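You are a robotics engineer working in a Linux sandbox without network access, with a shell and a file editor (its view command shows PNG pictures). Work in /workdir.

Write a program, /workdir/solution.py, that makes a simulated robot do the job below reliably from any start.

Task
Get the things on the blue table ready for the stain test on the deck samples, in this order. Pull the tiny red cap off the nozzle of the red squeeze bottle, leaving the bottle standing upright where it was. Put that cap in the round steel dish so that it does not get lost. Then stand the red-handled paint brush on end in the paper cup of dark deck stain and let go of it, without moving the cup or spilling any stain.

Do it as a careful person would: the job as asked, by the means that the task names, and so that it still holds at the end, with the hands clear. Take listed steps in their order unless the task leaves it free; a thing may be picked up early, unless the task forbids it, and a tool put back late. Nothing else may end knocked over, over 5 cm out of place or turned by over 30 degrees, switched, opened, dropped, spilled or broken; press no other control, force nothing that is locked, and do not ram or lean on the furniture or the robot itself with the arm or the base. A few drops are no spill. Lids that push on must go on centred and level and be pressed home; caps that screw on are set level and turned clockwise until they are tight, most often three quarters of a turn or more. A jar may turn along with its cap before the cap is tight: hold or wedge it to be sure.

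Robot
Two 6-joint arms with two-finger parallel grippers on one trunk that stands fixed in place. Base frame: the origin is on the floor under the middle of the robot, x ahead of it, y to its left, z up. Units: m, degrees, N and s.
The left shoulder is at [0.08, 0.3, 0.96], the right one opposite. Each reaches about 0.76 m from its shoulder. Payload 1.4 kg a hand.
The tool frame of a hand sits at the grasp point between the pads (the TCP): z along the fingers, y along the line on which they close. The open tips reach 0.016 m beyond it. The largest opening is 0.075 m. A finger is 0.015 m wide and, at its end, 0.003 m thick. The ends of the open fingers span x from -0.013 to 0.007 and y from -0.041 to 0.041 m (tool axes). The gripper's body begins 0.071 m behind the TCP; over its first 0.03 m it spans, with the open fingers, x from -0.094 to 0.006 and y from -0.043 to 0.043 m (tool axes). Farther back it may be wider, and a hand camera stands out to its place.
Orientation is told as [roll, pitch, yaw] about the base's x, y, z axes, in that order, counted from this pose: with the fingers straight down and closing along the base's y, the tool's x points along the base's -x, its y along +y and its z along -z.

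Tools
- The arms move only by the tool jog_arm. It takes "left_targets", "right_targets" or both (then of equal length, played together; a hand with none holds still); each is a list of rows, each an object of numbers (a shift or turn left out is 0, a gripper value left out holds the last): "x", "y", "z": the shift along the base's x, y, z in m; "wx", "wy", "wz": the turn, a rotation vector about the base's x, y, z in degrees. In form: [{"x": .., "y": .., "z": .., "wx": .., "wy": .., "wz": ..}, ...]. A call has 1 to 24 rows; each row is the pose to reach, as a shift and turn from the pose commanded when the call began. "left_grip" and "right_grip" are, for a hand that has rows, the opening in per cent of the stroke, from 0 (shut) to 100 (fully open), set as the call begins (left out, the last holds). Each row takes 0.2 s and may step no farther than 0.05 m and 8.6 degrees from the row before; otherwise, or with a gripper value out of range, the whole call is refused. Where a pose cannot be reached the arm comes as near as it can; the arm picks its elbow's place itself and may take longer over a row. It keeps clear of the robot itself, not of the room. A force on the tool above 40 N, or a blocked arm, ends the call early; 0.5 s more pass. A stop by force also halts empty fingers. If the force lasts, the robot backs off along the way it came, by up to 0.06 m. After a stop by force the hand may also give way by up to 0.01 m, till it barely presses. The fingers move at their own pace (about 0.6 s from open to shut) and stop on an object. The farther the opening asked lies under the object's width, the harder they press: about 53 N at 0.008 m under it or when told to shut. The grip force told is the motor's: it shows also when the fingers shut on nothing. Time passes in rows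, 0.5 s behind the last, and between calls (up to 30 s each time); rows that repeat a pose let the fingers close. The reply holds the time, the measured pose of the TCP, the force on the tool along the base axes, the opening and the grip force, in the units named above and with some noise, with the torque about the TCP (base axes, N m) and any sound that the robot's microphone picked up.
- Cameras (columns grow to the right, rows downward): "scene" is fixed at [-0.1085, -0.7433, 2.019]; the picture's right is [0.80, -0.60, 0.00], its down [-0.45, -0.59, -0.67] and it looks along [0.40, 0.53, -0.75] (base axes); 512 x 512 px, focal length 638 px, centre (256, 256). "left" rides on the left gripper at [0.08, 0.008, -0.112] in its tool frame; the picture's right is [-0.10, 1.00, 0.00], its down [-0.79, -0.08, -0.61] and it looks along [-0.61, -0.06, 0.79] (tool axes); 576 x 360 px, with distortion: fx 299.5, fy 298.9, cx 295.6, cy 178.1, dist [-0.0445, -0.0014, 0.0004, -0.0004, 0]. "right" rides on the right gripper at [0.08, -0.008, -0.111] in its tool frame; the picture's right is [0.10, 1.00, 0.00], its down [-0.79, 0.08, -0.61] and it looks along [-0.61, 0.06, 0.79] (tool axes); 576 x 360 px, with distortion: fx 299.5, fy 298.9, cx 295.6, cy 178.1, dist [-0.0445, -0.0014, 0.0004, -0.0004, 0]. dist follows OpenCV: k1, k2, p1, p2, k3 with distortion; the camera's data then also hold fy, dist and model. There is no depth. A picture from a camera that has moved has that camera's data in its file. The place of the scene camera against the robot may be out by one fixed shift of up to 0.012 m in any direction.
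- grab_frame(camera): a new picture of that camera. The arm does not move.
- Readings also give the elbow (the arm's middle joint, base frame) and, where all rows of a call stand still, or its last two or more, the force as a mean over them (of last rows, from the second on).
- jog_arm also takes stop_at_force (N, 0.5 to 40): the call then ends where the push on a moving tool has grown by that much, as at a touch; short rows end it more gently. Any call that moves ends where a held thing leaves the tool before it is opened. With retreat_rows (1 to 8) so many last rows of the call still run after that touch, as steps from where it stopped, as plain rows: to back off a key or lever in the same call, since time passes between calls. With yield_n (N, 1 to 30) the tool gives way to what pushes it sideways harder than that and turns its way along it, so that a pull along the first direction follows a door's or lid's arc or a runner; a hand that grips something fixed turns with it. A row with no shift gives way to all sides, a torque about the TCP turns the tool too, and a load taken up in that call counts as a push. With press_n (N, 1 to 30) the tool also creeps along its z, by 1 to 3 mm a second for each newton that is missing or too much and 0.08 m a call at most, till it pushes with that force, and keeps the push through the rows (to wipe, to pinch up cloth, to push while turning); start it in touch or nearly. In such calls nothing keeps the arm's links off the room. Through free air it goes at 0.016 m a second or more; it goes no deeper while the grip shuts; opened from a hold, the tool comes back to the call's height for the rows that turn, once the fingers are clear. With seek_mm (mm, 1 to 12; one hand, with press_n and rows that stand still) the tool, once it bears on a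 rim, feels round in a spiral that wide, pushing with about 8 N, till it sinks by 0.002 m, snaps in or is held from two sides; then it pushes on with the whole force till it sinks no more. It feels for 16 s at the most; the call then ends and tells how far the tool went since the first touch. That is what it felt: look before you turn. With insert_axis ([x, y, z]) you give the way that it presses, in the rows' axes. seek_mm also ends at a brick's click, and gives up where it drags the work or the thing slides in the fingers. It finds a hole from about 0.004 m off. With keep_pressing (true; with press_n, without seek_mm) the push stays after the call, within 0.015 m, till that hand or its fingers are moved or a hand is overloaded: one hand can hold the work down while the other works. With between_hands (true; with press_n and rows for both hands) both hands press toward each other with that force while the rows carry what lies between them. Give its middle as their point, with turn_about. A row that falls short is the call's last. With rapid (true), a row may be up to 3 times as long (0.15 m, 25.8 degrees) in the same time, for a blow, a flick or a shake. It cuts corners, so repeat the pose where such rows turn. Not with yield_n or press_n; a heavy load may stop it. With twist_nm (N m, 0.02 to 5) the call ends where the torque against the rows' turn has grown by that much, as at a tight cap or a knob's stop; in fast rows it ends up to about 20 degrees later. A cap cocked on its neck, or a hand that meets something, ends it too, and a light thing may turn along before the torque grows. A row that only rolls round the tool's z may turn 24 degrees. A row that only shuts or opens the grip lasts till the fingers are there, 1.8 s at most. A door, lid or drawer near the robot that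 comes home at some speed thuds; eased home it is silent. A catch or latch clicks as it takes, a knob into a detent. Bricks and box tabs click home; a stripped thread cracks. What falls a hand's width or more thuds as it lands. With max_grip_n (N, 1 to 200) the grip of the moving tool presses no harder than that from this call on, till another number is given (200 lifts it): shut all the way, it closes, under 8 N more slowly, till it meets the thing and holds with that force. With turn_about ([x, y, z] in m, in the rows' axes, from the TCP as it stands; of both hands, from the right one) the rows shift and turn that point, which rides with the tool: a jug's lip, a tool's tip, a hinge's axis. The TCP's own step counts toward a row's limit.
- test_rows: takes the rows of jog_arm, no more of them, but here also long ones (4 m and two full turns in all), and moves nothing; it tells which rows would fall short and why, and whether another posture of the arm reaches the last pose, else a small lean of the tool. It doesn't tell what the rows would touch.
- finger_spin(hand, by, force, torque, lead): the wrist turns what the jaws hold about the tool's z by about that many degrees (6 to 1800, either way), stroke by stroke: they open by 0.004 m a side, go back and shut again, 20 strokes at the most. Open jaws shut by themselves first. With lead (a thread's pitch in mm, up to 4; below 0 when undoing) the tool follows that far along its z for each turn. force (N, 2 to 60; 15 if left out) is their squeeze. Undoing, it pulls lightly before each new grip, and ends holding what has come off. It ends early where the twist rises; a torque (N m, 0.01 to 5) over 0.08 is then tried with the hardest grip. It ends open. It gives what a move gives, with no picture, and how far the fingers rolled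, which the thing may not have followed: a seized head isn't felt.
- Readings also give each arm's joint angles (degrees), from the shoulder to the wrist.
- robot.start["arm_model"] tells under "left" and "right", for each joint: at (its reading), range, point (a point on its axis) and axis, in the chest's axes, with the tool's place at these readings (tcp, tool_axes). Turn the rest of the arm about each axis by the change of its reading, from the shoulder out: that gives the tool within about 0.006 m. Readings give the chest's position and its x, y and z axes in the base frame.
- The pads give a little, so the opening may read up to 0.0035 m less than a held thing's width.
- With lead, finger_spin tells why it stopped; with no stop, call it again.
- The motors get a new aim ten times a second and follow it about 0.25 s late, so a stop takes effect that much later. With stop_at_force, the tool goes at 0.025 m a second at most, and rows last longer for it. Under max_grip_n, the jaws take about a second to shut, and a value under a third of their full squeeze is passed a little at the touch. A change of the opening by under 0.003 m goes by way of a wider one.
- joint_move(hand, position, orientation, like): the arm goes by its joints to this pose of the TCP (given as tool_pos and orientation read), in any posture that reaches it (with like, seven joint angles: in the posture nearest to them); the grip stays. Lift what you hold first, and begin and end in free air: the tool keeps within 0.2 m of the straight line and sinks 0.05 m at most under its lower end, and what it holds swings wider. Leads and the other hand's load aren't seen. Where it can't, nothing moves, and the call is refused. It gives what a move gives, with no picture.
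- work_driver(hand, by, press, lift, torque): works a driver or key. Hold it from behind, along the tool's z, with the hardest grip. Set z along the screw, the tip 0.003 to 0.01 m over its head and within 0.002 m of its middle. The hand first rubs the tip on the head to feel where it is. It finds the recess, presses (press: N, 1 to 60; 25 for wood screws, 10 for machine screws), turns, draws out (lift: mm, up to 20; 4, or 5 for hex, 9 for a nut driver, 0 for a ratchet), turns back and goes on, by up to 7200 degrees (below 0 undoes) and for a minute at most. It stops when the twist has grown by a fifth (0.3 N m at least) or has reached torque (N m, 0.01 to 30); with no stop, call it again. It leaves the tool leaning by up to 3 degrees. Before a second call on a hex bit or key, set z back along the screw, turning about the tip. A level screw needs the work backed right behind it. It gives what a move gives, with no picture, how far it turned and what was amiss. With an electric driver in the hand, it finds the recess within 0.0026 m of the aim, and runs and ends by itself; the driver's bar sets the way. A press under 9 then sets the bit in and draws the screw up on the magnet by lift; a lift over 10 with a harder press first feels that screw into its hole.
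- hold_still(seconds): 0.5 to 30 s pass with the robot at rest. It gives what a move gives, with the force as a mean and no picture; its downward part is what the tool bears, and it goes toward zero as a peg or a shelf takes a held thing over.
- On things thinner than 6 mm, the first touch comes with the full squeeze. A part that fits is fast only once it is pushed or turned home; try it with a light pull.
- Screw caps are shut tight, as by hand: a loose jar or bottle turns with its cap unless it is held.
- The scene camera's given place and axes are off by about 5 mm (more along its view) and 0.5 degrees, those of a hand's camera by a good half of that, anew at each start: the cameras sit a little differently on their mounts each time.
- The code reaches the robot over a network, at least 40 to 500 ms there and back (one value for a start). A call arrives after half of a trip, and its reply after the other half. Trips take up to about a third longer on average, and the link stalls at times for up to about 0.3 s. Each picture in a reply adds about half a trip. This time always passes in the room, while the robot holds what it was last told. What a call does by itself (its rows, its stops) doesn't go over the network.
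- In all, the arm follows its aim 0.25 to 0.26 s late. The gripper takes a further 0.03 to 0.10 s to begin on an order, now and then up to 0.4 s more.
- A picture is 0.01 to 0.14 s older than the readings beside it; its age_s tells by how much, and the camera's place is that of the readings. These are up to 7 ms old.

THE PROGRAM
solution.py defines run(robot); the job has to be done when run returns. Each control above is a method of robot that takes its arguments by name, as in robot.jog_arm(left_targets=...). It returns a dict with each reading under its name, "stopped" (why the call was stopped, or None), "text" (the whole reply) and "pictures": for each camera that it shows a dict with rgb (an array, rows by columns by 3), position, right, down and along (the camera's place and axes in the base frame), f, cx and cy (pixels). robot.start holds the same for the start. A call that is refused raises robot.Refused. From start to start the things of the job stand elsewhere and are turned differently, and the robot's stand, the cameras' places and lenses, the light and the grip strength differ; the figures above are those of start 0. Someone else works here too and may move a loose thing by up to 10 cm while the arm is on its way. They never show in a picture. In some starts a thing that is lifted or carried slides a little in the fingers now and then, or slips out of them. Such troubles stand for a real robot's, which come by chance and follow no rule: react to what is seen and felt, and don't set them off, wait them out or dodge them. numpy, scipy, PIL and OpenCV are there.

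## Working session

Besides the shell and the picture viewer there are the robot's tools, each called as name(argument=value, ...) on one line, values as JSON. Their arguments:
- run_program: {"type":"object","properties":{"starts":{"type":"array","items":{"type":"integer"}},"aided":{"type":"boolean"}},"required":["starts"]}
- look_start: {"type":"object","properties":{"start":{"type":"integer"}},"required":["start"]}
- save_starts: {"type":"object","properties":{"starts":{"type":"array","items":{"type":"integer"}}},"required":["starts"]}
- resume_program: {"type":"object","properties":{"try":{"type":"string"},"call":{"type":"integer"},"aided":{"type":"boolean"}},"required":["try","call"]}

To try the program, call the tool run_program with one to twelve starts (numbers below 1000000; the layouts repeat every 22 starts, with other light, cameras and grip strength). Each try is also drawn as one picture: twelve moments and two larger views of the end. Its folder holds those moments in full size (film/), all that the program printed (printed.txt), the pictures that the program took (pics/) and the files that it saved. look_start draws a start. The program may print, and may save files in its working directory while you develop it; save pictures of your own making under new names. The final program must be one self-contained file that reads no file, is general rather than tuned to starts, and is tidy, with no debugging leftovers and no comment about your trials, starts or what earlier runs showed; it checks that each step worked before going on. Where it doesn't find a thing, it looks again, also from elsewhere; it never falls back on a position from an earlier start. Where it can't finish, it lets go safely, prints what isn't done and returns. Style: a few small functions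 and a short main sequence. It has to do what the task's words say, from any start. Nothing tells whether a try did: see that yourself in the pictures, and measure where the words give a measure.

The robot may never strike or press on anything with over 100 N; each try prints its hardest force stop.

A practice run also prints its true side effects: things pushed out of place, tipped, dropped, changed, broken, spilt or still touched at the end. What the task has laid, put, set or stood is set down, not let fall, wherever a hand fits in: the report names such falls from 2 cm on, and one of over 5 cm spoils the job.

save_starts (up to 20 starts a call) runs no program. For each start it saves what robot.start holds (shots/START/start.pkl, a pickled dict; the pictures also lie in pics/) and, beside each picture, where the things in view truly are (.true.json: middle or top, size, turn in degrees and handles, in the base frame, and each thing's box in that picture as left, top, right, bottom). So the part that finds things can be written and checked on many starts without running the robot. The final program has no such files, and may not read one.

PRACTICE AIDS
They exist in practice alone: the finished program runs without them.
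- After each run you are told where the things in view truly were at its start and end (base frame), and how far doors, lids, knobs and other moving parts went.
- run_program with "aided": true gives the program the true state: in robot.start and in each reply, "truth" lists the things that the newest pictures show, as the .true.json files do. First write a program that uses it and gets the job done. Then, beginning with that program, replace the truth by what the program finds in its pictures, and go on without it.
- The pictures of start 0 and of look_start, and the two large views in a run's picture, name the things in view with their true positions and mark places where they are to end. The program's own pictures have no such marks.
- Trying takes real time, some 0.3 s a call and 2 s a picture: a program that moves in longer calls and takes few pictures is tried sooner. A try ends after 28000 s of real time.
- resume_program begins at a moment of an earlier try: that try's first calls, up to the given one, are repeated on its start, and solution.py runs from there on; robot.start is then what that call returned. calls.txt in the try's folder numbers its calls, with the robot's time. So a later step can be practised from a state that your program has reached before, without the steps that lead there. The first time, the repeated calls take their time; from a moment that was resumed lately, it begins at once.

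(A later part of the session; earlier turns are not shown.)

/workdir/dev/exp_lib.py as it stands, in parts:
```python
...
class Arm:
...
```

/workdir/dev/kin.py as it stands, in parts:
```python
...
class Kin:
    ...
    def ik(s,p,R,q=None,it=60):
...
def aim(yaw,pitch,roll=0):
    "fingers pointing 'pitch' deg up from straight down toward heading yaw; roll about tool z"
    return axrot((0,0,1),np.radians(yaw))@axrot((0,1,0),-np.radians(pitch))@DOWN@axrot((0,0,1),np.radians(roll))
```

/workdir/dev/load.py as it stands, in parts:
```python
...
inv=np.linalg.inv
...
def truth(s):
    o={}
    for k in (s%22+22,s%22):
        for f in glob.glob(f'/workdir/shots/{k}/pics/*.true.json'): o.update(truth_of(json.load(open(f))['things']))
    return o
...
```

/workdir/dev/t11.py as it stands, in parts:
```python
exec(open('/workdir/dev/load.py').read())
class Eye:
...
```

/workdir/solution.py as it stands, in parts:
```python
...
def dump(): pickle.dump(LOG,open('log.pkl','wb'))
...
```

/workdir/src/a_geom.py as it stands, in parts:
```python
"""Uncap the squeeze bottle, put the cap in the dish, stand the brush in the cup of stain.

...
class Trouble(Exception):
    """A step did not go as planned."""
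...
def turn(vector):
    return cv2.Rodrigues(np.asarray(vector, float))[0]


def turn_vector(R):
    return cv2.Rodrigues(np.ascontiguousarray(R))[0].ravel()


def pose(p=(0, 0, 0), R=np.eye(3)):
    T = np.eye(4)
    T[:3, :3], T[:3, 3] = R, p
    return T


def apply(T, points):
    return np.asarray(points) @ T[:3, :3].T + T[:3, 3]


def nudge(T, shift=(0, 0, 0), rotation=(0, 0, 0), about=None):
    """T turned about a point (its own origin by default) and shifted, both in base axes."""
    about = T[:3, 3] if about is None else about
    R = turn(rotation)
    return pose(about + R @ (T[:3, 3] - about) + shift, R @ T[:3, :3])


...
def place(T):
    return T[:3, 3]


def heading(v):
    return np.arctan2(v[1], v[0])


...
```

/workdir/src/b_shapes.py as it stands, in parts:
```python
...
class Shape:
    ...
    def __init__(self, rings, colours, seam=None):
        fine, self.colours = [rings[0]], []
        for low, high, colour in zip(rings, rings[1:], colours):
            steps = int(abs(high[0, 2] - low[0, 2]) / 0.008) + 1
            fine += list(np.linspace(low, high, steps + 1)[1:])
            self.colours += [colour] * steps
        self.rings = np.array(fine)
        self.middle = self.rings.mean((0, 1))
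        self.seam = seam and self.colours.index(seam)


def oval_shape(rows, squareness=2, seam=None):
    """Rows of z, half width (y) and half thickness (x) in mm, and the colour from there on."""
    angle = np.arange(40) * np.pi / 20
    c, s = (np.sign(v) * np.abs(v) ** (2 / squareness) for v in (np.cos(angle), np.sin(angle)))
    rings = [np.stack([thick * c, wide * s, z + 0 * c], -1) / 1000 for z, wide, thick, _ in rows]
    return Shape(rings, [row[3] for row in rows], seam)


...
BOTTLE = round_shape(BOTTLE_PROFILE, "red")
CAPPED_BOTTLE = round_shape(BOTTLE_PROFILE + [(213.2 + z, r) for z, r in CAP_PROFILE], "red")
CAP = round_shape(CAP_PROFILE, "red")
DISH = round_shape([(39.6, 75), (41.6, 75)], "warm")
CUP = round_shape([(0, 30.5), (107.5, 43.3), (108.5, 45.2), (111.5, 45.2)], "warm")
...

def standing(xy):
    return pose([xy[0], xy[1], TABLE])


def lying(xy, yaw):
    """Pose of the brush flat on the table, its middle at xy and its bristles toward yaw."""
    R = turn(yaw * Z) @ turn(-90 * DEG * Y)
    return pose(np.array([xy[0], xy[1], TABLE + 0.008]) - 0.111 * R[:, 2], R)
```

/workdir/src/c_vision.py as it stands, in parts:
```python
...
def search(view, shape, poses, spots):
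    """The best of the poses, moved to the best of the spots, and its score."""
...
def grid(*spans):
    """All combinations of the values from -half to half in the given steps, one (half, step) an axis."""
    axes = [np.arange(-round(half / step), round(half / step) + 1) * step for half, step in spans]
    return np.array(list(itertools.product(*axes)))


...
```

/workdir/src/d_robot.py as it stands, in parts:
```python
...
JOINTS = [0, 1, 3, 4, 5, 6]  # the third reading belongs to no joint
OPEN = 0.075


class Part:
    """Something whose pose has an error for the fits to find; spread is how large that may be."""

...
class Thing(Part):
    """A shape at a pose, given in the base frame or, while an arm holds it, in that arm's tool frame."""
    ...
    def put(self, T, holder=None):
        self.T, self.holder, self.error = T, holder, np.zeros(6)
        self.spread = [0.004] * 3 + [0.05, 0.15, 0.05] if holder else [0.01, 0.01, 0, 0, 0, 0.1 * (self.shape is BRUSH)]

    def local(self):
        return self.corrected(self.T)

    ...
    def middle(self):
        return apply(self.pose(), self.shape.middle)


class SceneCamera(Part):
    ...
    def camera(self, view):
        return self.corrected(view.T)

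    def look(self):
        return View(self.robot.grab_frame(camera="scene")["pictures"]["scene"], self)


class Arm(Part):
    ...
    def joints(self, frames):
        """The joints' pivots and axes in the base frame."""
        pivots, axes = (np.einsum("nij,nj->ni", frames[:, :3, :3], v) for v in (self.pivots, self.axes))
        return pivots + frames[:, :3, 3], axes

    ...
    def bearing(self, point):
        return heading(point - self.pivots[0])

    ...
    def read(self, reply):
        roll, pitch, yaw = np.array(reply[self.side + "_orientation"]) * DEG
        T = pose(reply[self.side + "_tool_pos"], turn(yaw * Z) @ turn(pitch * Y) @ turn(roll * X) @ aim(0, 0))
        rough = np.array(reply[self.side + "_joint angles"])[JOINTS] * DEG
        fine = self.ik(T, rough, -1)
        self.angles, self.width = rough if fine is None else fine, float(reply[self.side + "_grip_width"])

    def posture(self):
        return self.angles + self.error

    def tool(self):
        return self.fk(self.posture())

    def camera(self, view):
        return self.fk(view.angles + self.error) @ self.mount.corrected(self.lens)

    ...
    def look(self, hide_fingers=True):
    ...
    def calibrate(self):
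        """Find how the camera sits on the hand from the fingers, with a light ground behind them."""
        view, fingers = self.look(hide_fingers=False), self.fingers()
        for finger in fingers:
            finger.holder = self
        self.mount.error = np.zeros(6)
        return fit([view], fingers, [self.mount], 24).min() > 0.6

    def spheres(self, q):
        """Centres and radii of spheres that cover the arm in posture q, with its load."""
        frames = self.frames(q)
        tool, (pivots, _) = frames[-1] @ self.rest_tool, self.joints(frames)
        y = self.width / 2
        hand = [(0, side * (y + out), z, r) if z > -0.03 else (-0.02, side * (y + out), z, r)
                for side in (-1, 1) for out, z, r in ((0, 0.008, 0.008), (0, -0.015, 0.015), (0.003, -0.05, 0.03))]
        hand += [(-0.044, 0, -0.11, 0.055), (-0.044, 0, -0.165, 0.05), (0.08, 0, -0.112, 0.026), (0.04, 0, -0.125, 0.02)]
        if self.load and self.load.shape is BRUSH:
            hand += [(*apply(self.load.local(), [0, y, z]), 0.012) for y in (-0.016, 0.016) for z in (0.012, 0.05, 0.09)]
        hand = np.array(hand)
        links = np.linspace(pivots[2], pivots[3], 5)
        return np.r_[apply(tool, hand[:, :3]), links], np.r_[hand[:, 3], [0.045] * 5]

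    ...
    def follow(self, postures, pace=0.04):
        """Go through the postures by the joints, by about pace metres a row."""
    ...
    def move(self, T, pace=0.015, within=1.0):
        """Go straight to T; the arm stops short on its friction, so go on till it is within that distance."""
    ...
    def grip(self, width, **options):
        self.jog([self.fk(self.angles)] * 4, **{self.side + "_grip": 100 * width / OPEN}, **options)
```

```bash
cd /workdir; python3 - <<'E'
s=open('src/b_shapes.py').read()
a=s.index("BRUSH = "); b=s.index("def standing")
s=s[:a]+'''HEAD_PROFILE = [(0, 25, 5, "dark"), (5, 26.5, 7.5, "dark"), (58, 26, 9, "warm")]
HANDLE_PROFILE = [(z, wide, thick, "red") for z, wide, thick in [
    (92.6, 25.9, 8), (93, 23, 6.6), (105, 21.3, 6), (112, 19, 6), (124, 13.4, 5.8), (132, 10.6, 5.4), (142, 9.5, 5.3),
    (154, 10.7, 5.4), (180, 14.6, 6.1), (192, 15, 6), (207, 13.5, 5.8), (214, 11.6, 5.4), (219, 7.2, 4.1),
    (222, 1.4, 1.7)]]
BRUSH = oval_shape(HEAD_PROFILE + HANDLE_PROFILE, 3, seam="red")
HANDLE = oval_shape(HANDLE_PROFILE, 3)


'''+s[b:]
s=s.replace("        self.middle = self.rings.mean((0, 1))\n","        self.middle = self.rings.mean((0, 1))\n        self.radius, self.height = self.rings[..., 1].max(), self.rings[..., 2].max()\n")
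open('src/b_shapes.py','w').write(s)
E
cat > src/e_bench.py <<'E'
# ---------------------------------------------------------------- the bench

SEEN = 0.55  # the share of an outline that shows a thing to be there
SPOTS = grid((0.33, 0.006), (0.55, 0.006), (0, 1)) + [0.58, -0.08, 0]
UP, PARK = np.array([[0, -25, 80, 70, 90, 0], [-40, -40, 90, 60, 90, 0]]) * DEG
LOOKOUTS = np.array([[30, -10, 76, 84, 90, 0], [5, -25, 88, 82, 90, 0], [45, -25, 88, 82, 90, 0]]) * DEG
MARGIN = 6 * DEG


def raised(q, angle):
    """The posture with the whole arm swung up about the shoulder."""
    return q - [0, angle, 0, 0, 0, 0]


class Bench:
    """The things on the table, the eyes that find them and the arms that move among them."""

    def __init__(self, robot):
        self.scene, self.arms = SceneCamera(robot), [Arm(robot, "left"), Arm(robot, "right")]
        self.bottle, self.dish = Thing("bottle", CAPPED_BOTTLE), Thing("dish", DISH)
        self.cup, self.brush, self.cap = Thing("cup", CUP), Thing("brush", BRUSH), Thing("cap", CAP)
        self.things = [self.bottle, self.dish, self.cup, self.brush]

    def other(self, arm):
        return self.arms[arm is self.arms[0]]

    def known(self):
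        return [thing for thing in self.things if thing.T is not None and not thing.holder]

    def find(self, thing, views, within=np.inf):
        """Search the views for a thing, within a distance of its last place. Returns whether it was found."""
        spots = SPOTS if thing.T is None else SPOTS[norm((SPOTS - thing.middle())[:, :2], axis=1) < within]
        poses = [lying((0, 0), yaw * DEG) for yaw in range(0, 360, 10)] if thing is self.brush else [standing((0, 0))]
        for view in views:
            score, T = search(view, thing.shape, poses, spots)
            trial = Thing(thing.name, thing.shape, T)
            if score > (0.45 if thing in (self.dish, self.brush) else 0.72) and fit([view], [trial], [trial], 4) > SEEN:
                thing.put(trial.pose())
                return True
        return False

    def locate(self, thing, views):
        """Fit a thing to new views, or search them if it has been moved. Returns whether the first shows it."""
        parts = [thing] + [view.eye for view in views if view.eye in self.arms]
        before = [part.error for part in parts]
        for search_again in (True, False):
            if fit(views, [thing], parts)[0] > SEEN:
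                return True
            for part, error in zip(parts, before):
                part.error = error
            if not (search_again and self.find(thing, views, 0.13)):
                return False
            before[0] = thing.error

    def watch(self, thing, arm):
        """Measure a thing from the hand that is about to handle it."""
        was = thing.middle()
        if not self.locate(thing, [arm.look(), self.scene.look()]):
            raise Trouble(f"the {thing.name} is not where the hand looks for it")
        if norm(thing.middle() - was) > 0.025:
            raise Trouble(f"the {thing.name} has been moved")

    def refresh(self):
        view = self.scene.look()
        for thing in self.known():
            self.locate(thing, [view])

    def survey(self):
        """Find the things, and with them the errors of the arms and the cameras."""
        for arm in self.arms:
            arm.follow([UP, PARK])
        views = [self.scene.look()]
        for thing in self.things:
            self.find(thing, views)
        for arm in self.arms:
            calibrated = False
            for q in LOOKOUTS:
                arm.follow([q])
                calibrated = calibrated or arm.calibrate()
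                views.append(arm.look())
            arm.follow([PARK])
        fit(views, self.known(), [self.scene, *self.arms, *self.known()], 36)
        for thing in self.things:
            if thing.T is None and not self.find(thing, views[1:]):
                raise Trouble(f"the {thing.name} was not found")
        for arm in self.arms:
            arm.spread = [0.4 * DEG] * 6

    def gaps(self, centres, radii, ignore=()):
        """The room between each sphere and the things that stand on the table."""
        gaps = np.ones(len(centres))
        for thing in (self.bottle, self.dish, self.cup):
            if thing not in ignore and thing.T is not None:
                away = centres - place(thing.pose())
                out, over = norm(away[:, :2], axis=1) - thing.shape.radius, away[:, 2] - thing.shape.height
                gaps = np.minimum(gaps, np.hypot(np.maximum(out, 0), np.maximum(over, 0)) - radii)
        return gaps

    def room(self, arm, postures, ignore=(), table=True):
        """The least room that the arm has to the things, the other arm and the table in these postures."""
        if any(q is None for q in postures):
            return -1
        centres, radii = (np.concatenate(part) for part in zip(*map(arm.spheres, postures)))
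        others, sizes = self.other(arm).spheres(self.other(arm).posture())
        between = norm(centres[:, None] - others, axis=-1) - radii[:, None] - sizes
        above = (centres[:, 2] - radii - TABLE)[table | (radii > 0.018) & (radii != 0.03)]
        return min(self.gaps(centres, radii, ignore).min(), between.min() - 0.02, above.min())

    def travel(self, arm, goal, pace=0.04):
        """Go to a posture by the lowest route that keeps clear of everything."""
        start = arm.posture()
        wanted = min(0.04, self.room(arm, [start, goal]) - 0.004)
        routes = []
        for first, last in sorted(itertools.product(np.arange(0, 60, 12) * DEG, repeat=2), key=sum):
            route = [raised(start, first), raised(goal, last), goal]
            way = np.concatenate([np.linspace(a, b, 14) for a, b in zip([start] + route, route)])
            routes.append((self.room(arm, way), route))
            if routes[-1][0] > wanted:
                break
        room, route = max(routes, key=lambda option: option[0])
        if room < min(0.005, wanted):
            raise Trouble(f"the {arm.side} arm has no clear way")
        arm.follow(route, pace)


E
cat > src/f_plans.py <<'E'
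# ---------------------------------------------------------------- planning

def choose(options, what):
    """The best of (room, cost, plan) options: room counts up to what is ample, less the cost."""
    options = [(min(room, 0.035) - cost, plan) for room, cost, plan in options if room > 0.005]
    if not options:
        raise Trouble(f"no way to reach {what}")
    return max(options, key=lambda option: option[0])[1]


def reach(arm, poses):
    return [arm.ik(T, margin=MARGIN) for T in poses]


def standoff(arm, T, distance):
    """The pose that points at T's place from that far, leaning no more than the arm's reach needs."""
    across = turn(arm.bearing(place(T)) * Z) @ Y
    for lean in range(0, 50, 7):
        back = nudge(T, rotation=-lean * DEG * across) @ pose(-distance * Z)
        if arm.ik(back, margin=MARGIN) is not None:
            break
    return back


def cap_approach(bottle, yaw, pitch):
    """Tool poses that close in on the cap from the side; the last has it between the fingertips."""
    at = apply(bottle.pose(), 0.219 * Z) - aim(yaw, pitch) @ [0.001, 0, 0.005]
    ahead = turn(yaw * Z) @ X
    return [pose(at - back * ahead, aim(yaw, pitch - dip * DEG)) for back, dip in ((0.16, 30), (0.08, 15), (0.03, 0), (0, 0))]


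def low_over(point, R):
    """The tool pose with axes R that has the lowest corner of the fingertips at a point's height, over it."""
    return pose(point - R @ [0, 0, 0.016] + 0.0065 * abs(R[2, 0]) * Z, R)


def plan_dish(bench, arm):
    """Options for the tool's axes when it sets the cap down in the dish."""
    for off, pitch in itertools.product((0, -20, 20, -40, 40), (20, 30, 40)):
        R = aim(arm.bearing(place(bench.dish.pose())) + off * DEG, pitch * DEG)
        T = low_over(place(bench.dish.pose()) + 0.005 * Z, R)
        room = bench.room(arm, reach(arm, [T, standoff(arm, T, 0.11)]), [bench.dish], table=False)
        yield room, 1e-4 * (abs(off) + abs(pitch - 25)), R


def plan_cap(bench):
    """Options for the arm, its heading and its pitch when it pulls the cap."""
    for arm in bench.arms:
        to_dish = max(room for room, _, _ in plan_dish(bench, arm))
        for off, pitch in itertools.product((0, -15, 15, -30, 30), (80, 90, 100, 110)):
            yaw = arm.bearing(place(bench.bottle.pose())) + off * DEG
            poses = cap_approach(bench.bottle, yaw, pitch * DEG)
            postures = reach(arm, poses + [nudge(poses[-1], 0.05 * Z)])
            room = min(bench.room(arm, postures, [bench.bottle]), to_dish)
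            if room > 0:
                stretch = max(50 - postures[-1][2] / DEG, 0)
                yield room, 1e-4 * (abs(off) + 3 * abs(pitch - 90) + 5 * stretch), (arm, yaw, pitch * DEG)


def handle_grasp(brush, tilt, flipped=False):
    """The tool pose that grips the lying brush (pose) by its neck, the fingers tilted toward the bristles."""
    yaw = heading(brush[:3, 2])
    R = aim(yaw + np.pi, tilt) if flipped else aim(yaw, -tilt)
    return low_over(apply(brush, 0.15 * Z) * [1, 1, 0] + (TABLE + 0.0005) * Z + 0.007 * R[:, 2] * [1, 1, 0], R)


def upright(cup, yaw, height, lean=0.0):
    """Pose of the brush with its tip that high over the middle of the cup, leaning toward yaw."""
    return pose(apply(cup.pose(), height * Z), turn((yaw + np.pi) * Z) @ turn(-lean * Y))


def plan_dip(bench, arm, held):
    """Options for the heading in which the arm lowers the brush (at held in the tool frame) into the cup."""
    for off in (0, -15, 15, -30, 30):
        yaw = arm.bearing(place(bench.cup.pose())) + off * DEG
        poses = [upright(bench.cup, yaw, *stage) @ inv(held) for stage in ((HOVER, 0), (FLOOR, 0), (FLOOR, LEAN))]
        poses.append(nudge(poses[-1], turn(yaw * Z) @ WITHDRAW))
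        yield bench.room(arm, reach(arm, poses)), 1e-4 * abs(off), yaw


def grasp_room(bench, arm, T):
    q = arm.ik(T, margin=MARGIN)
    if q is None:
        return -1
    return bench.room(arm, [q, raised(q, 15 * DEG)] + reach(arm, [standoff(arm, T, 0.11)]), table=False)


def plan_brush(bench, brush):
    """Options for the arm and the tilt with which it takes the brush (pose) to stand it in the cup."""
    for arm, tilt in itertools.product(bench.arms, (0, 12, 24, -12, -24)):
        T = handle_grasp(brush, tilt * DEG)
        room = grasp_room(bench, arm, T)
        if room > 0:
            room = min(room, max(room for room, _, _ in plan_dip(bench, arm, inv(T) @ brush)))
            yield room, 2e-4 * abs(tilt - 4) + 0.01 * (arm.side == "left"), (arm, tilt * DEG)


def plan_turn(bench):
    """Options for laying the brush down again so that it can then be taken with its bristles toward the wrist."""
    brush = bench.brush.pose()
    grasps = [(arm, tilt * DEG, flipped) for arm in bench.arms for tilt in (0, 15, 30) for flipped in (True, False)]
    grasps = [(grasp_room(bench, grasp[0], handle_grasp(brush, *grasp[1:])), grasp) for grasp in grasps]
    for shift, yaw in itertools.product(grid((0.06, 0.06), (0.06, 0.06), (0, 1)), np.arange(8) * 45 * DEG):
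        laid = lying(bench.brush.middle() + shift, yaw)
        points = apply(laid, np.linspace(0, 0.22, 8)[:, None] * Z)
        free = min(bench.gaps(points, 0.03).min(), points[:, 0].min() - points_edge(bench) + 0.035)
        if free > 0.005:
            free = min([free, max([room - cost for room, cost, _ in plan_brush(bench, laid)], default=-1)])
            for room, (arm, tilt, flipped) in grasps:
                if min(room, free) > 0.005:
                    room = min(room, free, grasp_room(bench, arm, handle_grasp(laid, tilt, flipped)))
                    yield room, 0.05 * norm(shift) + 0.01 * tilt, (arm, tilt, flipped, laid)


def points_edge(bench):
    """How near to the robot the table is known to reach, from what stands or lies on it."""
    ends = apply(bench.brush.pose(), [[0, 0, 0], [0, 0, 0.22]])
    return min(ends[:, 0].min(), place(bench.dish.pose())[0] - 0.06, 0.38)


def plan_lookout(bench, arm, point):
    """Options for a posture from which the hand's camera sees the point and what is above it."""
    for off, pitch, distance in itertools.product((0, -20, 20, -40, 40), (30, 42, 55), (0.33, 0.39, 0.46)):
        R = aim(arm.bearing(point) + off * DEG, pitch * DEG)
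        eye = point - distance * R @ turn(-23 * DEG * Y) @ Z
        q = arm.ik(pose(eye - R @ place(arm.lens), R), margin=MARGIN)
        sight = bench.gaps(np.linspace(eye, point, 20), 0.02, [bench.cup, bench.dish]).min()
        yield min(bench.room(arm, [q]) - 0.02, sight), 1e-4 * (abs(off) + abs(pitch - 42)) + 0.05 * (distance - 0.33), q


E
cat > src/g_steps.py <<'E'
# ---------------------------------------------------------------- the steps

HOVER, FLOOR = 0.14, 0.007  # heights of the brush's tip: clear of the cup's rim, and just over its bottom
LEAN, WITHDRAW = 11 * DEG, np.array([-0.08, 0, 0.03])


def take_hold(arm, thing, thinnest, thickest):
    arm.grip(0)
    if not thinnest < arm.width < thickest:
        raise Trouble(f"the fingers missed the {thing.name}")
    thing.put(inv(arm.tool()) @ thing.pose(), arm)
    arm.load = thing


def let_go(arm, width):
    thing, arm.load = arm.load, None
    thing.put(thing.pose())
    arm.grip(width)


def pull_cap(bench):
    bench.refresh()
    arm, yaw, pitch = choose(plan_cap(bench), "the cap")
    arm.grip(0.045)
    bench.travel(arm, arm.ik(cap_approach(bench.bottle, yaw, pitch)[0]))
    for stage in (1, 2, 3, 3):
        bench.watch(bench.bottle, arm)
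        arm.move(cap_approach(bench.bottle, yaw, pitch)[stage], within=0.002 if stage == 3 else 0.005)
    bench.cap.put(bench.bottle.pose() @ pose(0.213 * Z))
    take_hold(arm, bench.cap, 0.004, 0.012)
    arm.move(nudge(arm.tool(), 0.05 * Z), pace=0.0025)
    bench.bottle.shape = BOTTLE
    arm.move(nudge(cap_approach(bench.bottle, yaw, pitch)[1], 0.02 * Z))
    arm.move(cap_approach(bench.bottle, yaw, pitch)[0])
    bench.watch(bench.bottle, arm)


def put_cap_in_dish(bench):
    arm = bench.cap.holder
    bench.refresh()
    R = choose(plan_dish(bench, arm), "the dish")

    def target():
        return low_over(place(bench.dish.pose()) + 0.005 * Z, R)

    bench.travel(arm, arm.ik(standoff(arm, target(), 0.11)), 0.025)
    bench.watch(bench.dish, arm)
    arm.move(nudge(target(), 0.015 * Z), within=0.004)
    arm.move(target(), pace=0.005, within=0.003)
    let_go(arm, 0.03)
    arm.move(standoff(arm, target(), 0.11))
    bench.watch(bench.dish, arm)
    bench.travel(arm, PARK)


def pick_brush(bench, arm, tilt, flipped=False):
    def target():
        return handle_grasp(bench.brush.pose(), tilt, flipped)

    arm.grip(0.06)
    bench.travel(arm, arm.ik(standoff(arm, target(), 0.11)))
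    bench.watch(bench.brush, arm)
    arm.move(standoff(arm, target(), 0.035), within=0.005)
    bench.watch(bench.brush, arm)
    arm.move(nudge(target(), 0.008 * Z), within=0.003)
    bench.watch(bench.brush, arm)
    arm.move(target(), pace=0.005, within=0.002)
    take_hold(arm, bench.brush, 0.014, 0.034)
    arm.follow([raised(arm.posture(), 15 * DEG)], 0.012)


def turn_brush(bench):
    arm, tilt, flipped, laid = choose(plan_turn(bench), "the brush")
    pick_brush(bench, arm, tilt, flipped)
    T = laid @ inv(bench.brush.local())
    bench.travel(arm, raised(arm.ik(T), 12 * DEG), 0.025)
    arm.move(nudge(T, 0.012 * Z), within=0.004)
    arm.move(T, pace=0.005, within=0.003)
    let_go(arm, 0.06)
    bench.brush.put(laid)
    arm.follow([raised(arm.posture(), 15 * DEG)], 0.02)
    bench.travel(arm, PARK)
    bench.refresh()


def measure_dip(bench, arm, shape):
    """Fit the held brush and the cup together, as the other hand, the scene camera and the own camera see them."""
    bench.brush.shape = shape
    views = [bench.other(arm).look(), bench.scene.look(), arm.look()]
    shares = fit(views, [bench.brush, bench.cup], [bench.brush, bench.cup, *bench.arms])
    bench.brush.shape = BRUSH
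    if shares[:2].max(0).min() < 0.45:
        raise Trouble("the brush and the cup are not both in sight")


def stand_brush(bench):
    bench.refresh()
    if not any(room > 0.005 for room, _, _ in plan_brush(bench, bench.brush.pose())):
        turn_brush(bench)
    arm, tilt = choose(plan_brush(bench, bench.brush.pose()), "the brush")
    pick_brush(bench, arm, tilt)
    bench.refresh()
    yaw = choose(plan_dip(bench, arm, bench.brush.local()), "the cup")

    def target(height, lean=0.0):
        return upright(bench.cup, yaw, height, lean) @ inv(bench.brush.local())

    bench.travel(arm, arm.ik(target(HOVER)), 0.025)
    watcher = bench.other(arm)
    bench.travel(watcher, choose(plan_lookout(bench, watcher, apply(bench.cup.pose(), 0.11 * Z)), "a view of the cup"))
    for shape, height in ((BRUSH, 0.125), (BRUSH, 0.08), (HANDLE, 0.04), (HANDLE, 0.015), (HANDLE, FLOOR)):
        measure_dip(bench, arm, shape)
        arm.move(target(height), pace=0.008, within=0.002)
    arm.move(target(FLOOR, LEAN), pace=0.006)
    measure_dip(bench, arm, HANDLE)
    let_go(arm, OPEN)
    arm.move(nudge(arm.tool(), turn(yaw * Z) @ WITHDRAW))
    watcher.look()
    for arm in (watcher, arm):
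        bench.travel(arm, PARK)


def run(robot):
    bench = Bench(robot)
    bench.survey()
    pull_cap(bench)
    put_cap_in_dish(bench)
    stand_brush(bench)
E
cat > dev/tplan.py <<'E'
exec(open('/workdir/dev/load.py').read())
class Rb:
    def __init__(s,k): s.start=start(k)
for k in map(int,sys.argv[1:]):
    b=Bench(Rb(k)); tr=truth(k)
    for t in b.things: t.put(tr[t.name])
    for a in b.arms: a.angles=PARK.copy(); a.width=.045
    o=f'{k:2d} '; t0=time.time()
    def best(opts):
        opts=[x for x in opts if x[0]>.005]
        return max(opts,key=lambda o:min(o[0],.035)-o[1]) if opts else None
    c=best(plan_cap(b))
    if c:
        arm,yaw,p=c[2]; q=arm.ik(cap_approach(b.bottle,yaw,p)[-1]); o+=f'cap {arm.side[0]} room {c[0]:.3f} off {(yaw-arm.bearing(place(b.bottle.pose())))/DEG:.0f} p {p/DEG:.0f} J3 {q[2]/DEG:.0f} | '
    else: o+='NO CAP | '
    for a in b.arms: a.width=.06
    c=best(plan_brush(b,b.brush.pose()))
    if not c:
        c=best(plan_turn(b))
        if c:
            arm,tilt,fl,laid=c[2]; o+=f'turn {arm.side[0]} room {c[0]:.3f} tilt {tilt/DEG:.0f} {fl} yaw {heading(-b.brush.pose()[:3,2])/DEG:.0f}->{heading(-laid[:3,2])/DEG:.0f} shift {(apply(laid,.111*Z)-apply(b.brush.pose(),.111*Z))[:2].round(2)} | '; b.brush.put(laid); c=best(plan_brush(b,laid))
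        else: o+='NO TURN '
    if c:
        arm,tilt=c[2]; held=inv(handle_grasp(b.brush.pose(),tilt))@b.brush.pose(); o+=f'brush {arm.side[0]} room {c[0]:.3f} tilt {tilt/DEG:.0f} '
        yaw=choose(plan_dip(b,arm,held),''); arm.angles=arm.ik(upright(b.cup,yaw,HOVER)@inv(held)); w=b.other(arm)
        c=best(plan_lookout(b,w,apply(b.cup.pose(),.11*Z))); o+=f'look {c[0]:.3f} {c[1]:.4f}' if c else 'NO LOOK'
    print(o,f'{time.time()-t0:.0f}s',flush=True)
E
(python3 dev/tplan.py 0 1 2 3 4 5 6 7 8 31 10 > /tmp/a.txt 2>&1 & python3 dev/tplan.py 11 12 13 14 15 16 17 18 19 20 21 >/tmp/b.txt 2>&1; wait); cat /tmp/a.txt /tmp/b.txt
```

```text
 0 cap l room 0.074 off 0 p 110 J3 60 | brush r room 0.035 tilt 12 look 0.044 0.0013 2s
 1 cap l room 0.072 off 0 p 90 J3 112 | brush r room 0.035 tilt 12 look 0.066 0.0013 1s
 2 cap l room 0.074 off 0 p 110 J3 59 | brush r room 0.020 tilt -12 look 0.038 0.0013 2s
 3 cap l room 0.071 off 0 p 90 J3 88 | brush r room 0.020 tilt -12 look 0.061 0.0013 2s
 4 cap l room 0.074 off 0 p 100 J3 68 | brush r room 0.031 tilt 0 look 0.045 0.0013 2s
 5 cap l room 0.072 off 0 p 90 J3 86 | brush r room 0.020 tilt -12 look 0.092 0.0078 1s
 6 cap r room 0.074 off 0 p 110 J3 54 | brush r room 0.020 tilt -12 look 0.063 0.0043 1s
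 7 cap l room 0.074 off 0 p 90 J3 60 | brush r room 0.035 tilt 12 look 0.047 0.0013 1s
 8 cap l room 0.074 off 0 p 90 J3 75 | NO TURN  7s
31 cap r room 0.074 off 0 p 110 J3 46 | brush r room 0.035 tilt 12 look 0.111 0.0078 2s
10 cap l room 0.072 off 0 p 90 J3 81 | brush r room 0.035 tilt 12 look 0.059 0.0013 2s
11 cap l room 0.074 off 0 p 110 J3 47 | NO TURN  8s
12 cap l room 0.072 off 0 p 90 J3 90 | brush r room 0.035 tilt 12 look 0.116 0.0078 1s
13 cap l room 0.072 off 0 p 90 J3 95 | brush r room 0.035 tilt 12 look 0.060 0.0013 1s
14 cap r room 0.053 off 0 p 90 J3 89 | turn r room 0.034 tilt 0 True yaw 24->-90 shift [-0.06 -0.  ] | brush r room 0.035 tilt 12 look 0.108 0.0078 9s
Traceback (most recent call last):
  File "/workdir/dev/tplan.py", line 6, in <module>
    for t in b.things: t.put(tr[t.name])
                             ~~^^^^^^^^
KeyError: 'cup'
```

```bash
cd /workdir; cat > dev/t13.py <<'E'
exec(open('/workdir/dev/load.py').read())
class Rb:
    def __init__(s,k): s.start=start(k)
for k in map(int,sys.argv[1:]):
    b=Bench(Rb(k)); tr=truth(k)
    for t in b.things: t.put(tr.get(t.name))
    for a in b.arms: a.angles=PARK.copy(); a.width=.06
    print(k,{t.name:t.middle()[:2].round(2).tolist() for t in b.things if t.T is not None},heading(-b.brush.pose()[:3,2])/DEG)
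    arm=b.arms[1]
    for tilt in (-24,-12,0,12,24):
        T=handle_grasp(b.brush.pose(),tilt*DEG); held=inv(T)@b.brush.pose(); q=arm.ik(T,margin=MARGIN)
        print(' ',tilt,None if q is None else (q/DEG).round(),round(grasp_room(b,arm,T),3),end=' | ')
        yaw=arm.bearing(place(b.cup.pose()))
        poses = [upright(b.cup, yaw, *stage) @ inv(held) for stage in ((HOVER, 0), (FLOOR, 0), (FLOOR, LEAN))]
        poses.append(nudge(poses[-1], turn(yaw * Z) @ WITHDRAW))
        for q in reach(arm,poses): print(None if q is None else ((q[1:4]/DEG).round().tolist(),round(float(b.room(arm,[q])),3)),end=' ')
        print()
E
python3 dev/t13.py 8 11 2 3 1; python3 - <<'E'
exec(open('/workdir/dev/load.py').read())
for k in range(22):
    tr=truth(k); print(k,{n:apply(T,[0,0,.111*(n=='brush')])[:2].round(2).tolist() for n,T in tr.items()}, round(heading(-tr['brush'][:3,2])/DEG) if 'brush' in tr else None)
E
```

```text
8 {'bottle': [0.68, 0.07], 'dish': [0.43, 0.17], 'cup': [0.56, -0.34], 'brush': [0.5, -0.08]} -151.0
  -24 [27. 47. 53. 56. 89. -2.] 0.062 | ([0.0, 126.0, -60.0], 0.04) None ([16.0, 131.0, -70.0], 0.002) ([-6.0, 146.0, -64.0], 0.053) 
  -12 None -1 | ([-5.0, 118.0, -35.0], 0.068) ([9.0, 137.0, -69.0], 0.026) ([9.0, 125.0, -45.0], 0.02) ([-12.0, 138.0, -37.0], 0.066) 
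  0 None -1 | ([-4.0, 105.0, -11.0], 0.098) ([3.0, 130.0, -43.0], 0.03) ([7.0, 114.0, -20.0], 0.032) ([-12.0, 126.0, -13.0], 0.066) 
  12 None -1 | ([0.0, 89.0, 12.0], 0.129) ([1.0, 119.0, -18.0], 0.035) ([10.0, 100.0, 3.0], 0.035) ([-8.0, 111.0, 9.0], 0.067) 
  24 None -1 | ([10.0, 68.0, 36.0], 0.158) ([4.0, 105.0, 5.0], 0.038) ([17.0, 82.0, 26.0], 0.036) ([0.0, 95.0, 30.0], 0.067) 
11 {'bottle': [0.8, 0.21], 'dish': [0.42, 0.07], 'cup': [0.7, -0.24], 'brush': [0.51, -0.16]} -144.0
  -24 [ 17.  41.  63.  53.  82. -17.] 0.062 | ([29.0, 89.0, -52.0], 0.04) ([42.0, 101.0, -77.0], 0.008) ([41.0, 91.0, -55.0], 0.002) ([22.0, 113.0, -59.0], 0.053) 
  -12 None -1 | ([26.0, 82.0, -30.0], 0.068) ([34.0, 100.0, -57.0], 0.026) ([37.0, 85.0, -33.0], 0.02) ([18.0, 106.0, -35.0], 0.066) 
  0 None -1 | ([27.0, 67.0, -5.0], 0.098) ([30.0, 93.0, -34.0], 0.03) ([38.0, 72.0, -8.0], 0.032) ([18.0, 94.0, -11.0], 0.066) 
  12 None -1 | ([37.0, 40.0, 25.0], 0.129) ([31.0, 81.0, -10.0], 0.035) ([45.0, 48.0, 20.0], 0.035) ([23.0, 76.0, 14.0], 0.067) 
  24 None -1 | None ([37.0, 61.0, 16.0], 0.038) None ([35.0, 49.0, 41.0], 0.067) 
2 {'bottle': [0.79, 0.3], 'dish': [0.45, 0.17], 'cup': [0.65, -0.2], 'brush': [0.45, -0.07]} -129.0
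  -24 [ 31.  37.  70.  50.  82. -18.] 0.062 | ([20.0, 102.0, -56.0], 0.04) None ([32.0, 106.0, -61.0], 0.002) ([14.0, 125.0, -62.0], 0.053) 
  -12 [ 33.  53.  41.  75.  86. -18.] 0.079 | ([16.0, 95.0, -33.0], 0.068) ([27.0, 113.0, -62.0], 0.026) ([28.0, 100.0, -38.0], 0.02) ([9.0, 117.0, -37.0], 0.066) 
  0 None -1 | ([17.0, 82.0, -9.0], 0.098) ([22.0, 107.0, -38.0], 0.03) ([27.0, 88.0, -14.0], 0.032) ([9.0, 105.0, -13.0], 0.066) 
  12 None -1 | ([23.0, 62.0, 17.0], 0.129) ([21.0, 95.0, -14.0], 0.035) ([32.0, 70.0, 11.0], 0.035) ([13.0, 90.0, 10.0], 0.067) 
  24 None -1 | None ([25.0, 79.0, 10.0], 0.038) ([45.0, 38.0, 41.0], 0.036) ([22.0, 68.0, 35.0], 0.067) 
3 {'bottle': [0.66, 0.15], 'dish': [0.51, 0.15], 'cup': [0.55, -0.14], 'brush': [0.4, -0.07]} -114.0
  -24 [ 34.  28.  84.  47.  78. -30.] 0.061 | ([3.0, 122.0, -60.0], 0.04) None ([18.0, 127.0, -69.0], 0.002) ([-2.0, 143.0, -64.0], 0.053) 
  -12 [ 37.  39.  66.  65.  84. -29.] 0.065 | ([-1.0, 115.0, -36.0], 0.068) ([12.0, 134.0, -68.0], 0.026) ([12.0, 121.0, -44.0], 0.02) ([-8.0, 135.0, -37.0], 0.066) 
  0 None -1 | ([-1.0, 102.0, -11.0], 0.098) ([6.0, 127.0, -43.0], 0.03) ([11.0, 110.0, -20.0], 0.032) ([-8.0, 123.0, -13.0], 0.066) 
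  12 None -1 | ([4.0, 86.0, 12.0], 0.129) ([4.0, 116.0, -18.0], 0.035) ([13.0, 96.0, 4.0], 0.035) ([-4.0, 108.0, 9.0], 0.067) 
  24 None -1 | ([13.0, 64.0, 37.0], 0.158) ([7.0, 102.0, 5.0], 0.038) ([21.0, 77.0, 27.0], 0.036) ([3.0, 91.0, 30.0], 0.067) 
1 {'bottle': [0.58, 0.17], 'dish': [0.37, 0.24], 'cup': [0.52, -0.22], 'brush': [0.44, 0.01]} -38.0
  -24 None -1 | ([-8.0, 133.0, -59.0], 0.04) None ([9.0, 140.0, -72.0], 0.002) ([-15.0, 153.0, -62.0], 0.053) 
  -12 None -1 | ([-13.0, 125.0, -34.0], 0.068) ([2.0, 146.0, -70.0], 0.025) ([2.0, 133.0, -46.0], 0.02) ([-21.0, 144.0, -34.0], 0.066) 
  0 None -1 | ([-12.0, 112.0, -10.0], 0.098) ([-5.0, 138.0, -43.0], 0.03) ([-0.0, 122.0, -21.0], 0.032) ([-20.0, 132.0, -10.0], 0.066) 
  12 [ 52.  51.  48.  81. 102. -90.] 0.061 | ([-7.0, 97.0, 13.0], 0.129) ([-7.0, 127.0, -18.0], 0.035) ([2.0, 109.0, 2.0], 0.035) ([-16.0, 118.0, 11.0], 0.067) 
  24 [ 56.  52.  50.  79. 114. -86.] 0.045 | ([1.0, 77.0, 35.0], 0.158) ([-4.0, 113.0, 5.0], 0.038) ([9.0, 92.0, 24.0], 0.036) ([-8.0, 102.0, 31.0], 0.067) 
0 {'bottle': [0.73, 0.02], 'dish': [0.45, 0.18], 'brush': [0.44, -0.08], 'cup': [0.63, -0.24]} -28
1 {'bottle': [0.58, 0.17], 'dish': [0.37, 0.24], 'brush': [0.45, 0.0], 'cup': [0.52, -0.22]} -38
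2 {'bottle': [0.79, 0.3], 'dish': [0.45, 0.17], 'brush': [0.45, -0.07], 'cup': [0.65, -0.2]} -129
3 {'bottle': [0.66, 0.15], 'dish': [0.51, 0.15], 'brush': [0.4, -0.07], 'cup': [0.55, -0.14]} -114
4 {'bottle': [0.72, 0.07], 'dish': [0.38, 0.25], 'brush': [0.4, -0.12], 'cup': [0.67, -0.2]} -97
5 {'bottle': [0.6, -0.02], 'dish': [0.44, 0.01], 'brush': [0.5, -0.25], 'cup': [0.53, -0.42]} -138
6 {'bottle': [0.75, -0.04], 'dish': [0.47, 0.04], 'brush': [0.43, -0.15], 'cup': [0.56, -0.36]} -159
7 {'bottle': [0.7, 0.03], 'dish': [0.39, 0.23], 'brush': [0.47, -0.12], 'cup': [0.56, -0.3]} -33
8 {'bottle': [0.68, 0.07], 'dish': [0.43, 0.17], 'brush': [0.49, -0.08], 'cup': [0.56, -0.34]} -151
9 {'bottle': [0.75, -0.02], 'dish': [0.45, -0.03], 'brush': [0.42, -0.33], 'cup': [0.69, -0.34]} 116
10 {'bottle': [0.7, 0.3], 'dish': [0.52, 0.23], 'brush': [0.38, -0.14], 'cup': [0.58, -0.2]} 105
11 {'bottle': [0.8, 0.21], 'dish': [0.42, 0.07], 'brush': [0.51, -0.17], 'cup': [0.7, -0.24]} -144
12 {'bottle': [0.65, 0.13], 'dish': [0.46, 0.2], 'brush': [0.43, -0.06], 'cup': [0.69, -0.32]} 110
13 {'bottle': [0.65, 0.18], 'dish': [0.47, 0.2], 'brush': [0.35, -0.19], 'cup': [0.5, -0.27]} -85
14 {'bottle': [0.65, -0.12], 'dish': [0.42, 0.13], 'brush': [0.51, -0.28], 'cup': [0.58, -0.43]} 24
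15 {'bottle': [0.67, 0.09], 'dish': [0.39, 0.16], 'brush': [0.39, -0.12]} 70
16 {'bottle': [0.57, -0.04], 'dish': [0.37, 0.11], 'brush': [0.36, -0.16], 'cup': [0.49, -0.31]} -86
17 {'bottle': [0.66, 0.15], 'dish': [0.48, 0.24], 'brush': [0.36, -0.18], 'cup': [0.6, -0.23]} 73
18 {'bottle': [0.66, 0.11], 'dish': [0.36, 0.12], 'brush': [0.43, -0.16], 'cup': [0.64, -0.24]} -163
19 {'bottle': [0.64, 0.19], 'dish': [0.44, 0.23], 'brush': [0.49, 0.01], 'cup': [0.66, -0.17]} 164
20 {'bottle': [0.67, 0.13], 'dish': [0.52, 0.15], 'brush': [0.47, -0.03], 'cup': [0.54, -0.19]} 176
21 {'bottle': [0.7, 0.02], 'dish': [0.53, 0.13], 'brush': [0.35, -0.2], 'cup': [0.52, -0.06]} -82
```

```bash
cd /workdir; python3 - <<'E'
s=open('src/f_plans.py').read()
a=s.index("def plan_turn"); b=s.index("def plan_lookout")
s=s[:a]+'''def plan_turn(bench):
    """Options for laying the brush down again where it can be taken with its bristles toward the hand's camera."""
    grasps = list(itertools.product(bench.arms, np.array([0, -15, 15, -30, 30, -45, 45]) * DEG, (False, True)))
    grasps = [(grasp_room(bench, grasp[0], handle_grasp(bench.brush.pose(), *grasp[1:])), grasp) for grasp in grasps]
    for spot, yaw in itertools.product(grid((0, 1), (0.2, 0.05)) + [0.42, -0.22], (-120, -90, 90, 120)):
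        laid = lying(spot, yaw * DEG)
        free = bench.gaps(apply(laid, np.linspace(0, 0.22, 8)[:, None] * Z), 0.04).min()
        if free > ROOM:
            free = min(free, max([min(room, AMPLE) - cost for room, cost, _ in plan_brush(bench, laid)], default=-1))
        for room, (arm, tilt, flipped) in grasps:
            if min(room, free) > ROOM:
                room = min(room, free, grasp_room(bench, arm, handle_grasp(laid, tilt, flipped)))
                yield room, 0.03 * norm(spot - bench.brush.middle()[:2]) + 0.01 * abs(tilt), (arm, tilt, flipped, laid)


'''+s[b:]
s=s.replace('''def choose(options, what):''','''ROOM, AMPLE = 0.012, 0.035


def choose(options, what):''').replace("min(room, 0.035) - cost, plan) for room, cost, plan in options if room > 0.005]","min(room, AMPLE) - cost, plan) for room, cost, plan in options if room > ROOM]")
s=s.replace("(0, 12, 24, -12, -24)","(0, 7, 14, 24, -7, -14)")
open('src/f_plans.py','w').write(s)
s=open('src/g_steps.py').read()
s=s.replace("room > 0.005","room > ROOM")
open('src/g_steps.py','w').write(s)
s=open('src/e_bench.py').read()
s=s.replace('''        centres, radii = (np.concatenate(part) for part in zip(*map(arm.spheres, postures)))
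        others, sizes = self.other(arm).spheres(self.other(arm).posture())
        between = norm(centres[:, None] - others, axis=-1) - radii[:, None] - sizes
        above = (centres[:, 2] - radii - TABLE)[table | (radii > 0.018) & (radii != 0.03)]
        return min(self.gaps(centres, radii, ignore).min(), between.min() - 0.02, above.min())
''','''        spheres, others = np.array([arm.spheres(q) for q in postures]), self.other(arm).spheres()
        above = (spheres[..., 2] - spheres[..., 3] - TABLE)[:, 0 if table else FINGER_SPHERES:]
        spheres = spheres.reshape(-1, 4)
        between = norm(spheres[:, None, :3] - others[:, :3], axis=-1) - spheres[:, 3:] - others[:, 3]
        return min(self.gaps(spheres[:, :3], spheres[:, 3], ignore).min(), between.min() - 0.02, above.min())
''')
open('src/e_bench.py','w').write(s)
s=open('src/d_robot.py').read()
a=s.index("    def spheres"); b=s.index("    def jog")
s=s[:a]+'''    def spheres(self, q=None):
        """Spheres (x, y, z, radius) that cover the fingers, the hand, its load and the forearm in posture q."""
        frames = self.frames(self.posture() if q is None else q)
        tool, (pivots, _) = frames[-1] @ self.rest_tool, self.joints(frames)
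        hand = [(x, side * self.width / 2, z, r) for side in (-1, 1) for x, z, r in FINGER_COVER] + HAND_COVER
        if self.load and self.load.shape is BRUSH:
            hand += [(*point, 0.012) for point in apply(self.load.local(), grid((0, 1), (0.016, 0.016), (0.04, 0.04)) + 0.052 * Z)]
        hand = np.array(hand)
        return np.r_[np.c_[apply(tool, hand[:, :3]), hand[:, 3]], np.c_[np.linspace(*pivots[2:4], 5), [0.045] * 5]]

'''+s[b:]
s=s.replace("OPEN = 0.075\n",'''OPEN = 0.075
FINGER_COVER = [(0, 0.008, 0.008), (-0.008, -0.015, 0.018), (-0.02, -0.05, 0.03)]
FINGER_SPHERES = 2 * len(FINGER_COVER)
HAND_COVER = [(-0.044, 0, -0.11, 0.055), (-0.044, 0, -0.165, 0.05), (0.08, 0, -0.112, 0.026), (0.04, 0, -0.125, 0.02)]
''')
open('src/d_robot.py','w').write(s)
s=open('dev/tplan.py').read()
s=s.replace("t.put(tr[t.name])","t.put(tr.get(t.name,standing((.6,-.3))))").replace("x[0]>.005","x[0]>ROOM")
open('dev/tplan.py','w').write(s)
E
(python3 dev/tplan.py 0 1 2 3 4 5 6 7 8 31 10 > /tmp/a.txt 2>&1 & python3 dev/tplan.py 11 12 13 14 15 16 17 18 19 20 21 >/tmp/b.txt 2>&1; wait); cat /tmp/a.txt /tmp/b.txt
```

```text
 0 cap l room 0.074 off 0 p 110 J3 60 | brush r room 0.035 tilt 7 look 0.043 0.0013 2s
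 1 cap l room 0.072 off 0 p 90 J3 112 | brush r room 0.035 tilt 14 look 0.068 0.0013 1s
 2 cap l room 0.074 off 0 p 110 J3 59 | brush r room 0.018 tilt -14 look 0.037 0.0013 2s
 3 cap l room 0.071 off 0 p 90 J3 88 | brush r room 0.027 tilt -7 look 0.064 0.0013 2s
 4 cap l room 0.074 off 0 p 100 J3 68 | brush r room 0.035 tilt 7 look 0.043 0.0013 2s
 5 cap l room 0.072 off 0 p 90 J3 86 | brush r room 0.027 tilt -7 look 0.098 0.0078 1s
 6 cap r room 0.074 off 0 p 110 J3 54 | brush r room 0.027 tilt -7 look 0.070 0.0043 2s
 7 cap l room 0.074 off 0 p 90 J3 60 | brush r room 0.035 tilt 7 look 0.046 0.0013 1s
 8 cap l room 0.074 off 0 p 90 J3 75 | turn r room 0.034 tilt -30 False yaw -151->120 shift [-0.07  0.01] | brush r room 0.035 tilt 7 look 0.092 0.0043 10s
31 cap r room 0.074 off 0 p 110 J3 46 | brush r room 0.035 tilt 7 look 0.109 0.0078 2s
10 cap l room 0.072 off 0 p 90 J3 81 | brush r room 0.035 tilt 7 look 0.057 0.0013 2s
11 cap l room 0.074 off 0 p 110 J3 47 | brush r room 0.018 tilt -14 look 0.061 0.0043 2s
12 cap l room 0.072 off 0 p 90 J3 90 | brush r room 0.035 tilt 7 look 0.113 0.0078 2s
13 cap l room 0.072 off 0 p 90 J3 95 | brush r room 0.035 tilt 7 look 0.058 0.0013 2s
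14 cap r room 0.053 off 0 p 90 J3 89 | turn r room 0.034 tilt 0 True yaw 24->-90 shift [-0.09  0.01] | brush r room 0.035 tilt 7 look 0.105 0.0078 13s
15 cap l room 0.074 off 0 p 90 J3 79 | turn r room 0.034 tilt 0 True yaw 70->90 shift [ 0.03 -0.  ] | brush r room 0.035 tilt 7 look 0.092 0.0043 13s
16 cap l room 0.074 off 0 p 90 J3 90 | brush r room 0.035 tilt 7 look 0.054 0.0013 1s
17 cap l room 0.072 off 0 p 90 J3 90 | brush r room 0.035 tilt 7 look 0.051 0.0013 2s
18 cap l room 0.074 off 0 p 90 J3 86 | brush r room 0.027 tilt -7 look 0.040 0.0013 1s
19 cap l room 0.072 off 0 p 90 J3 99 | turn l room 0.034 tilt -30 False yaw 164->120 shift [-0.07 -0.03] | brush r room 0.035 tilt 7 look 0.045 0.0013 16s
20 cap l room 0.071 off 0 p 90 J3 84 | turn r room 0.033 tilt -30 False yaw 176->-90 shift [-0.05 -0.09] | brush r room 0.034 tilt 0 look 0.062 0.0013 12s
21 cap l room 0.053 off 0 p 100 J3 69 | brush r room 0.035 tilt 7 look 0.035 0.0000 1s
```

```bash
cd /workdir; cat > dev/debug.py <<'E'


import pickle, sys, traceback
np.set_printoptions(precision=2, suppress=True, linewidth=200)
_LOG = []
_F = open("trace.txt", "w")
def _p(*a): print(*a, file=_F, flush=True)
def _who(n=2):
    f = sys._getframe(n); names = []
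    while f and f.f_code.co_name != "_run": names.append(f.f_code.co_name); f = f.f_back
    return "/".join(n for n in names[::-1] if n[0] not in "_<" and n != "run")
class _Proxy:
    def __init__(s, r): s.r, s.start, s.Refused, s.n, s.last = r, r.start, r.Refused, 0, r.start; _LOG.append(("start", {}, r.start))
    def __getattr__(s, name):
        def call(**k):
            r = getattr(s.r, name)(**k); s.n += 1; _LOG.append((name, k, r))
            if "clock" in r: s.last = r
            odd = {a: b for a, b in r.items() if a in ("heard", "stopped") and b or "reach" in a}
            if odd: _p(s.n, "!!", _who(), odd)
            return r
        return call
_fit, _move, _grip, _run, _init = fit, Arm.move, Arm.grip, run, Trouble.__init__
def fit(views, things, parts, slack=12):
    m0 = [t.middle() for t in things]
    r = _fit(views, things, parts, slack)
    _p(_R.n, _who(), [t.name for t in things], r.round(2).tolist(), "d", [((t.middle() - m) * 1000).round(1).tolist() for t, m in zip(things, m0)],
       *[(p.error / DEG).round(1) for p in parts if isinstance(p, Arm)], *[(p.error[:3] * 1000).round(1) for p in parts if type(p) in (Part, SceneCamera)],
       *[t.middle().round(4).tolist() for t in things if len(views) > 3], *[((p.error[:3]*1000).round(1), (p.error[3:]/DEG).round(1)) for p in things if p.holder and p.name != "finger"])
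    return r
def move(s, T, *a, **k):
    n = _R.n; _move(s, T, *a, **k)
    _p(_R.n, _who(), s.side, "calls", _R.n - n, "miss", ((place(s.tool()) - place(T)) * 1000).round(1), (turn_vector(s.tool()[:3, :3] @ T[:3, :3].T) / DEG).round(1), "F", _R.last[s.side + "_force"], "t", _R.last["clock"], "w", s.width)
def grip(s, w, **k):
    _grip(s, w, **k); _p(_R.n, _who(), s.side, "grip", w, s.width, _R.last[s.side + "_grip_force"])
def _trouble(s, *a):
    _init(s, *a); _p(_R.n, "TROUBLE", _who(), *a); print("trouble at", _R.n, *a)
Arm.move, Arm.grip, Trouble.__init__ = move, grip, _trouble
def run(robot):
    global _R
    _R = _Proxy(robot)
    try: _run(_R)
    except Exception: traceback.print_exc(file=sys.stdout, limit=-4)
    finally:
        if not getattr(robot, "replay", False): pickle.dump(_LOG, open("log.pkl", "wb"))
E
cat > dev/build.sh <<'E'
cd /workdir; cat src/*.py > solution.py; [ "$1" = final ] || cat dev/debug.py >> solution.py; python3 -m py_compile solution.py; wc -l solution.py
E
sh dev/build.sh
```

```text
960 solution.py
```

run_program(starts=[1])

```text
start 1: the program ran to its end; ended at 123 s after 78 calls; force stops 0; side effects: stain brush is still touched; picture: runs/008_start1/film.png
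truly, at the start (base frame, m): red squeeze bottle middle [0.579, 0.17, 1.006], turned -95.0 degrees; nozzle cap middle [0.579, 0.17, 1.119], turned -95.0 degrees; steel parts dish middle [0.37, 0.238, 0.921], turned -93.0 degrees; paint brush middle [0.447, 0.004, 0.908], turned -38.0 degrees; cup of deck stain middle [0.518, -0.217, 0.956], turned -170.0 degrees
truly, at the end (base frame, m): red squeeze bottle middle [0.579, 0.17, 1.006], turned -95.0 degrees; nozzle cap middle [0.371, 0.237, 0.918], turned -101.0 degrees; steel parts dish middle [0.369, 0.238, 0.921], turned -93.0 degrees; paint brush middle [0.444, 0.001, 1.016], turned -36.0 degrees; stain cup top [0.518, -0.217, 0.905], turned -170.0 degrees; cup of deck stain middle [0.518, -0.217, 0.956], turned -170.0 degrees; spray paint can middle [0.808, 0.162, 0.991], turned -165.0 degrees
truly, parts that move: drill clutch ring turns from 0 (shut) to 330 (open) degrees: 210 at the start, 210 to 210 on the way, 210 at the end; drill chuck turns from 0 (shut) to 360 (open) degrees: 0 at the start, 0 to 0 on the way, 0 at the end; drill direction switch slides from 0 (shut) to 6 (open) mm: 0 at the start, 0 to 0 on the way, 0 at the end; drill trigger slides from 0 (shut) to 8 (open) mm: -0 at the start, -0 to -0 on the way, -0 at the end
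trouble at 78 no way to reach the cup
Traceback (most recent call last):
  File "solution.py", line 957, in run
    try: _run(_R)
         ~~~~^^^^
  File "solution.py", line 916, in run
    stand_brush(bench)
    ~~~~~~~~~~~^^^^^^^
  File "solution.py", line 891, in stand_brush
    yaw = choose(plan_dip(bench, arm, bench.brush.local()), "the cup")
  File "solution.py", line 673, in choose
    raise Trouble(f"no way to reach {what}")
<run_path>.Trouble: no way to reach the cup
```

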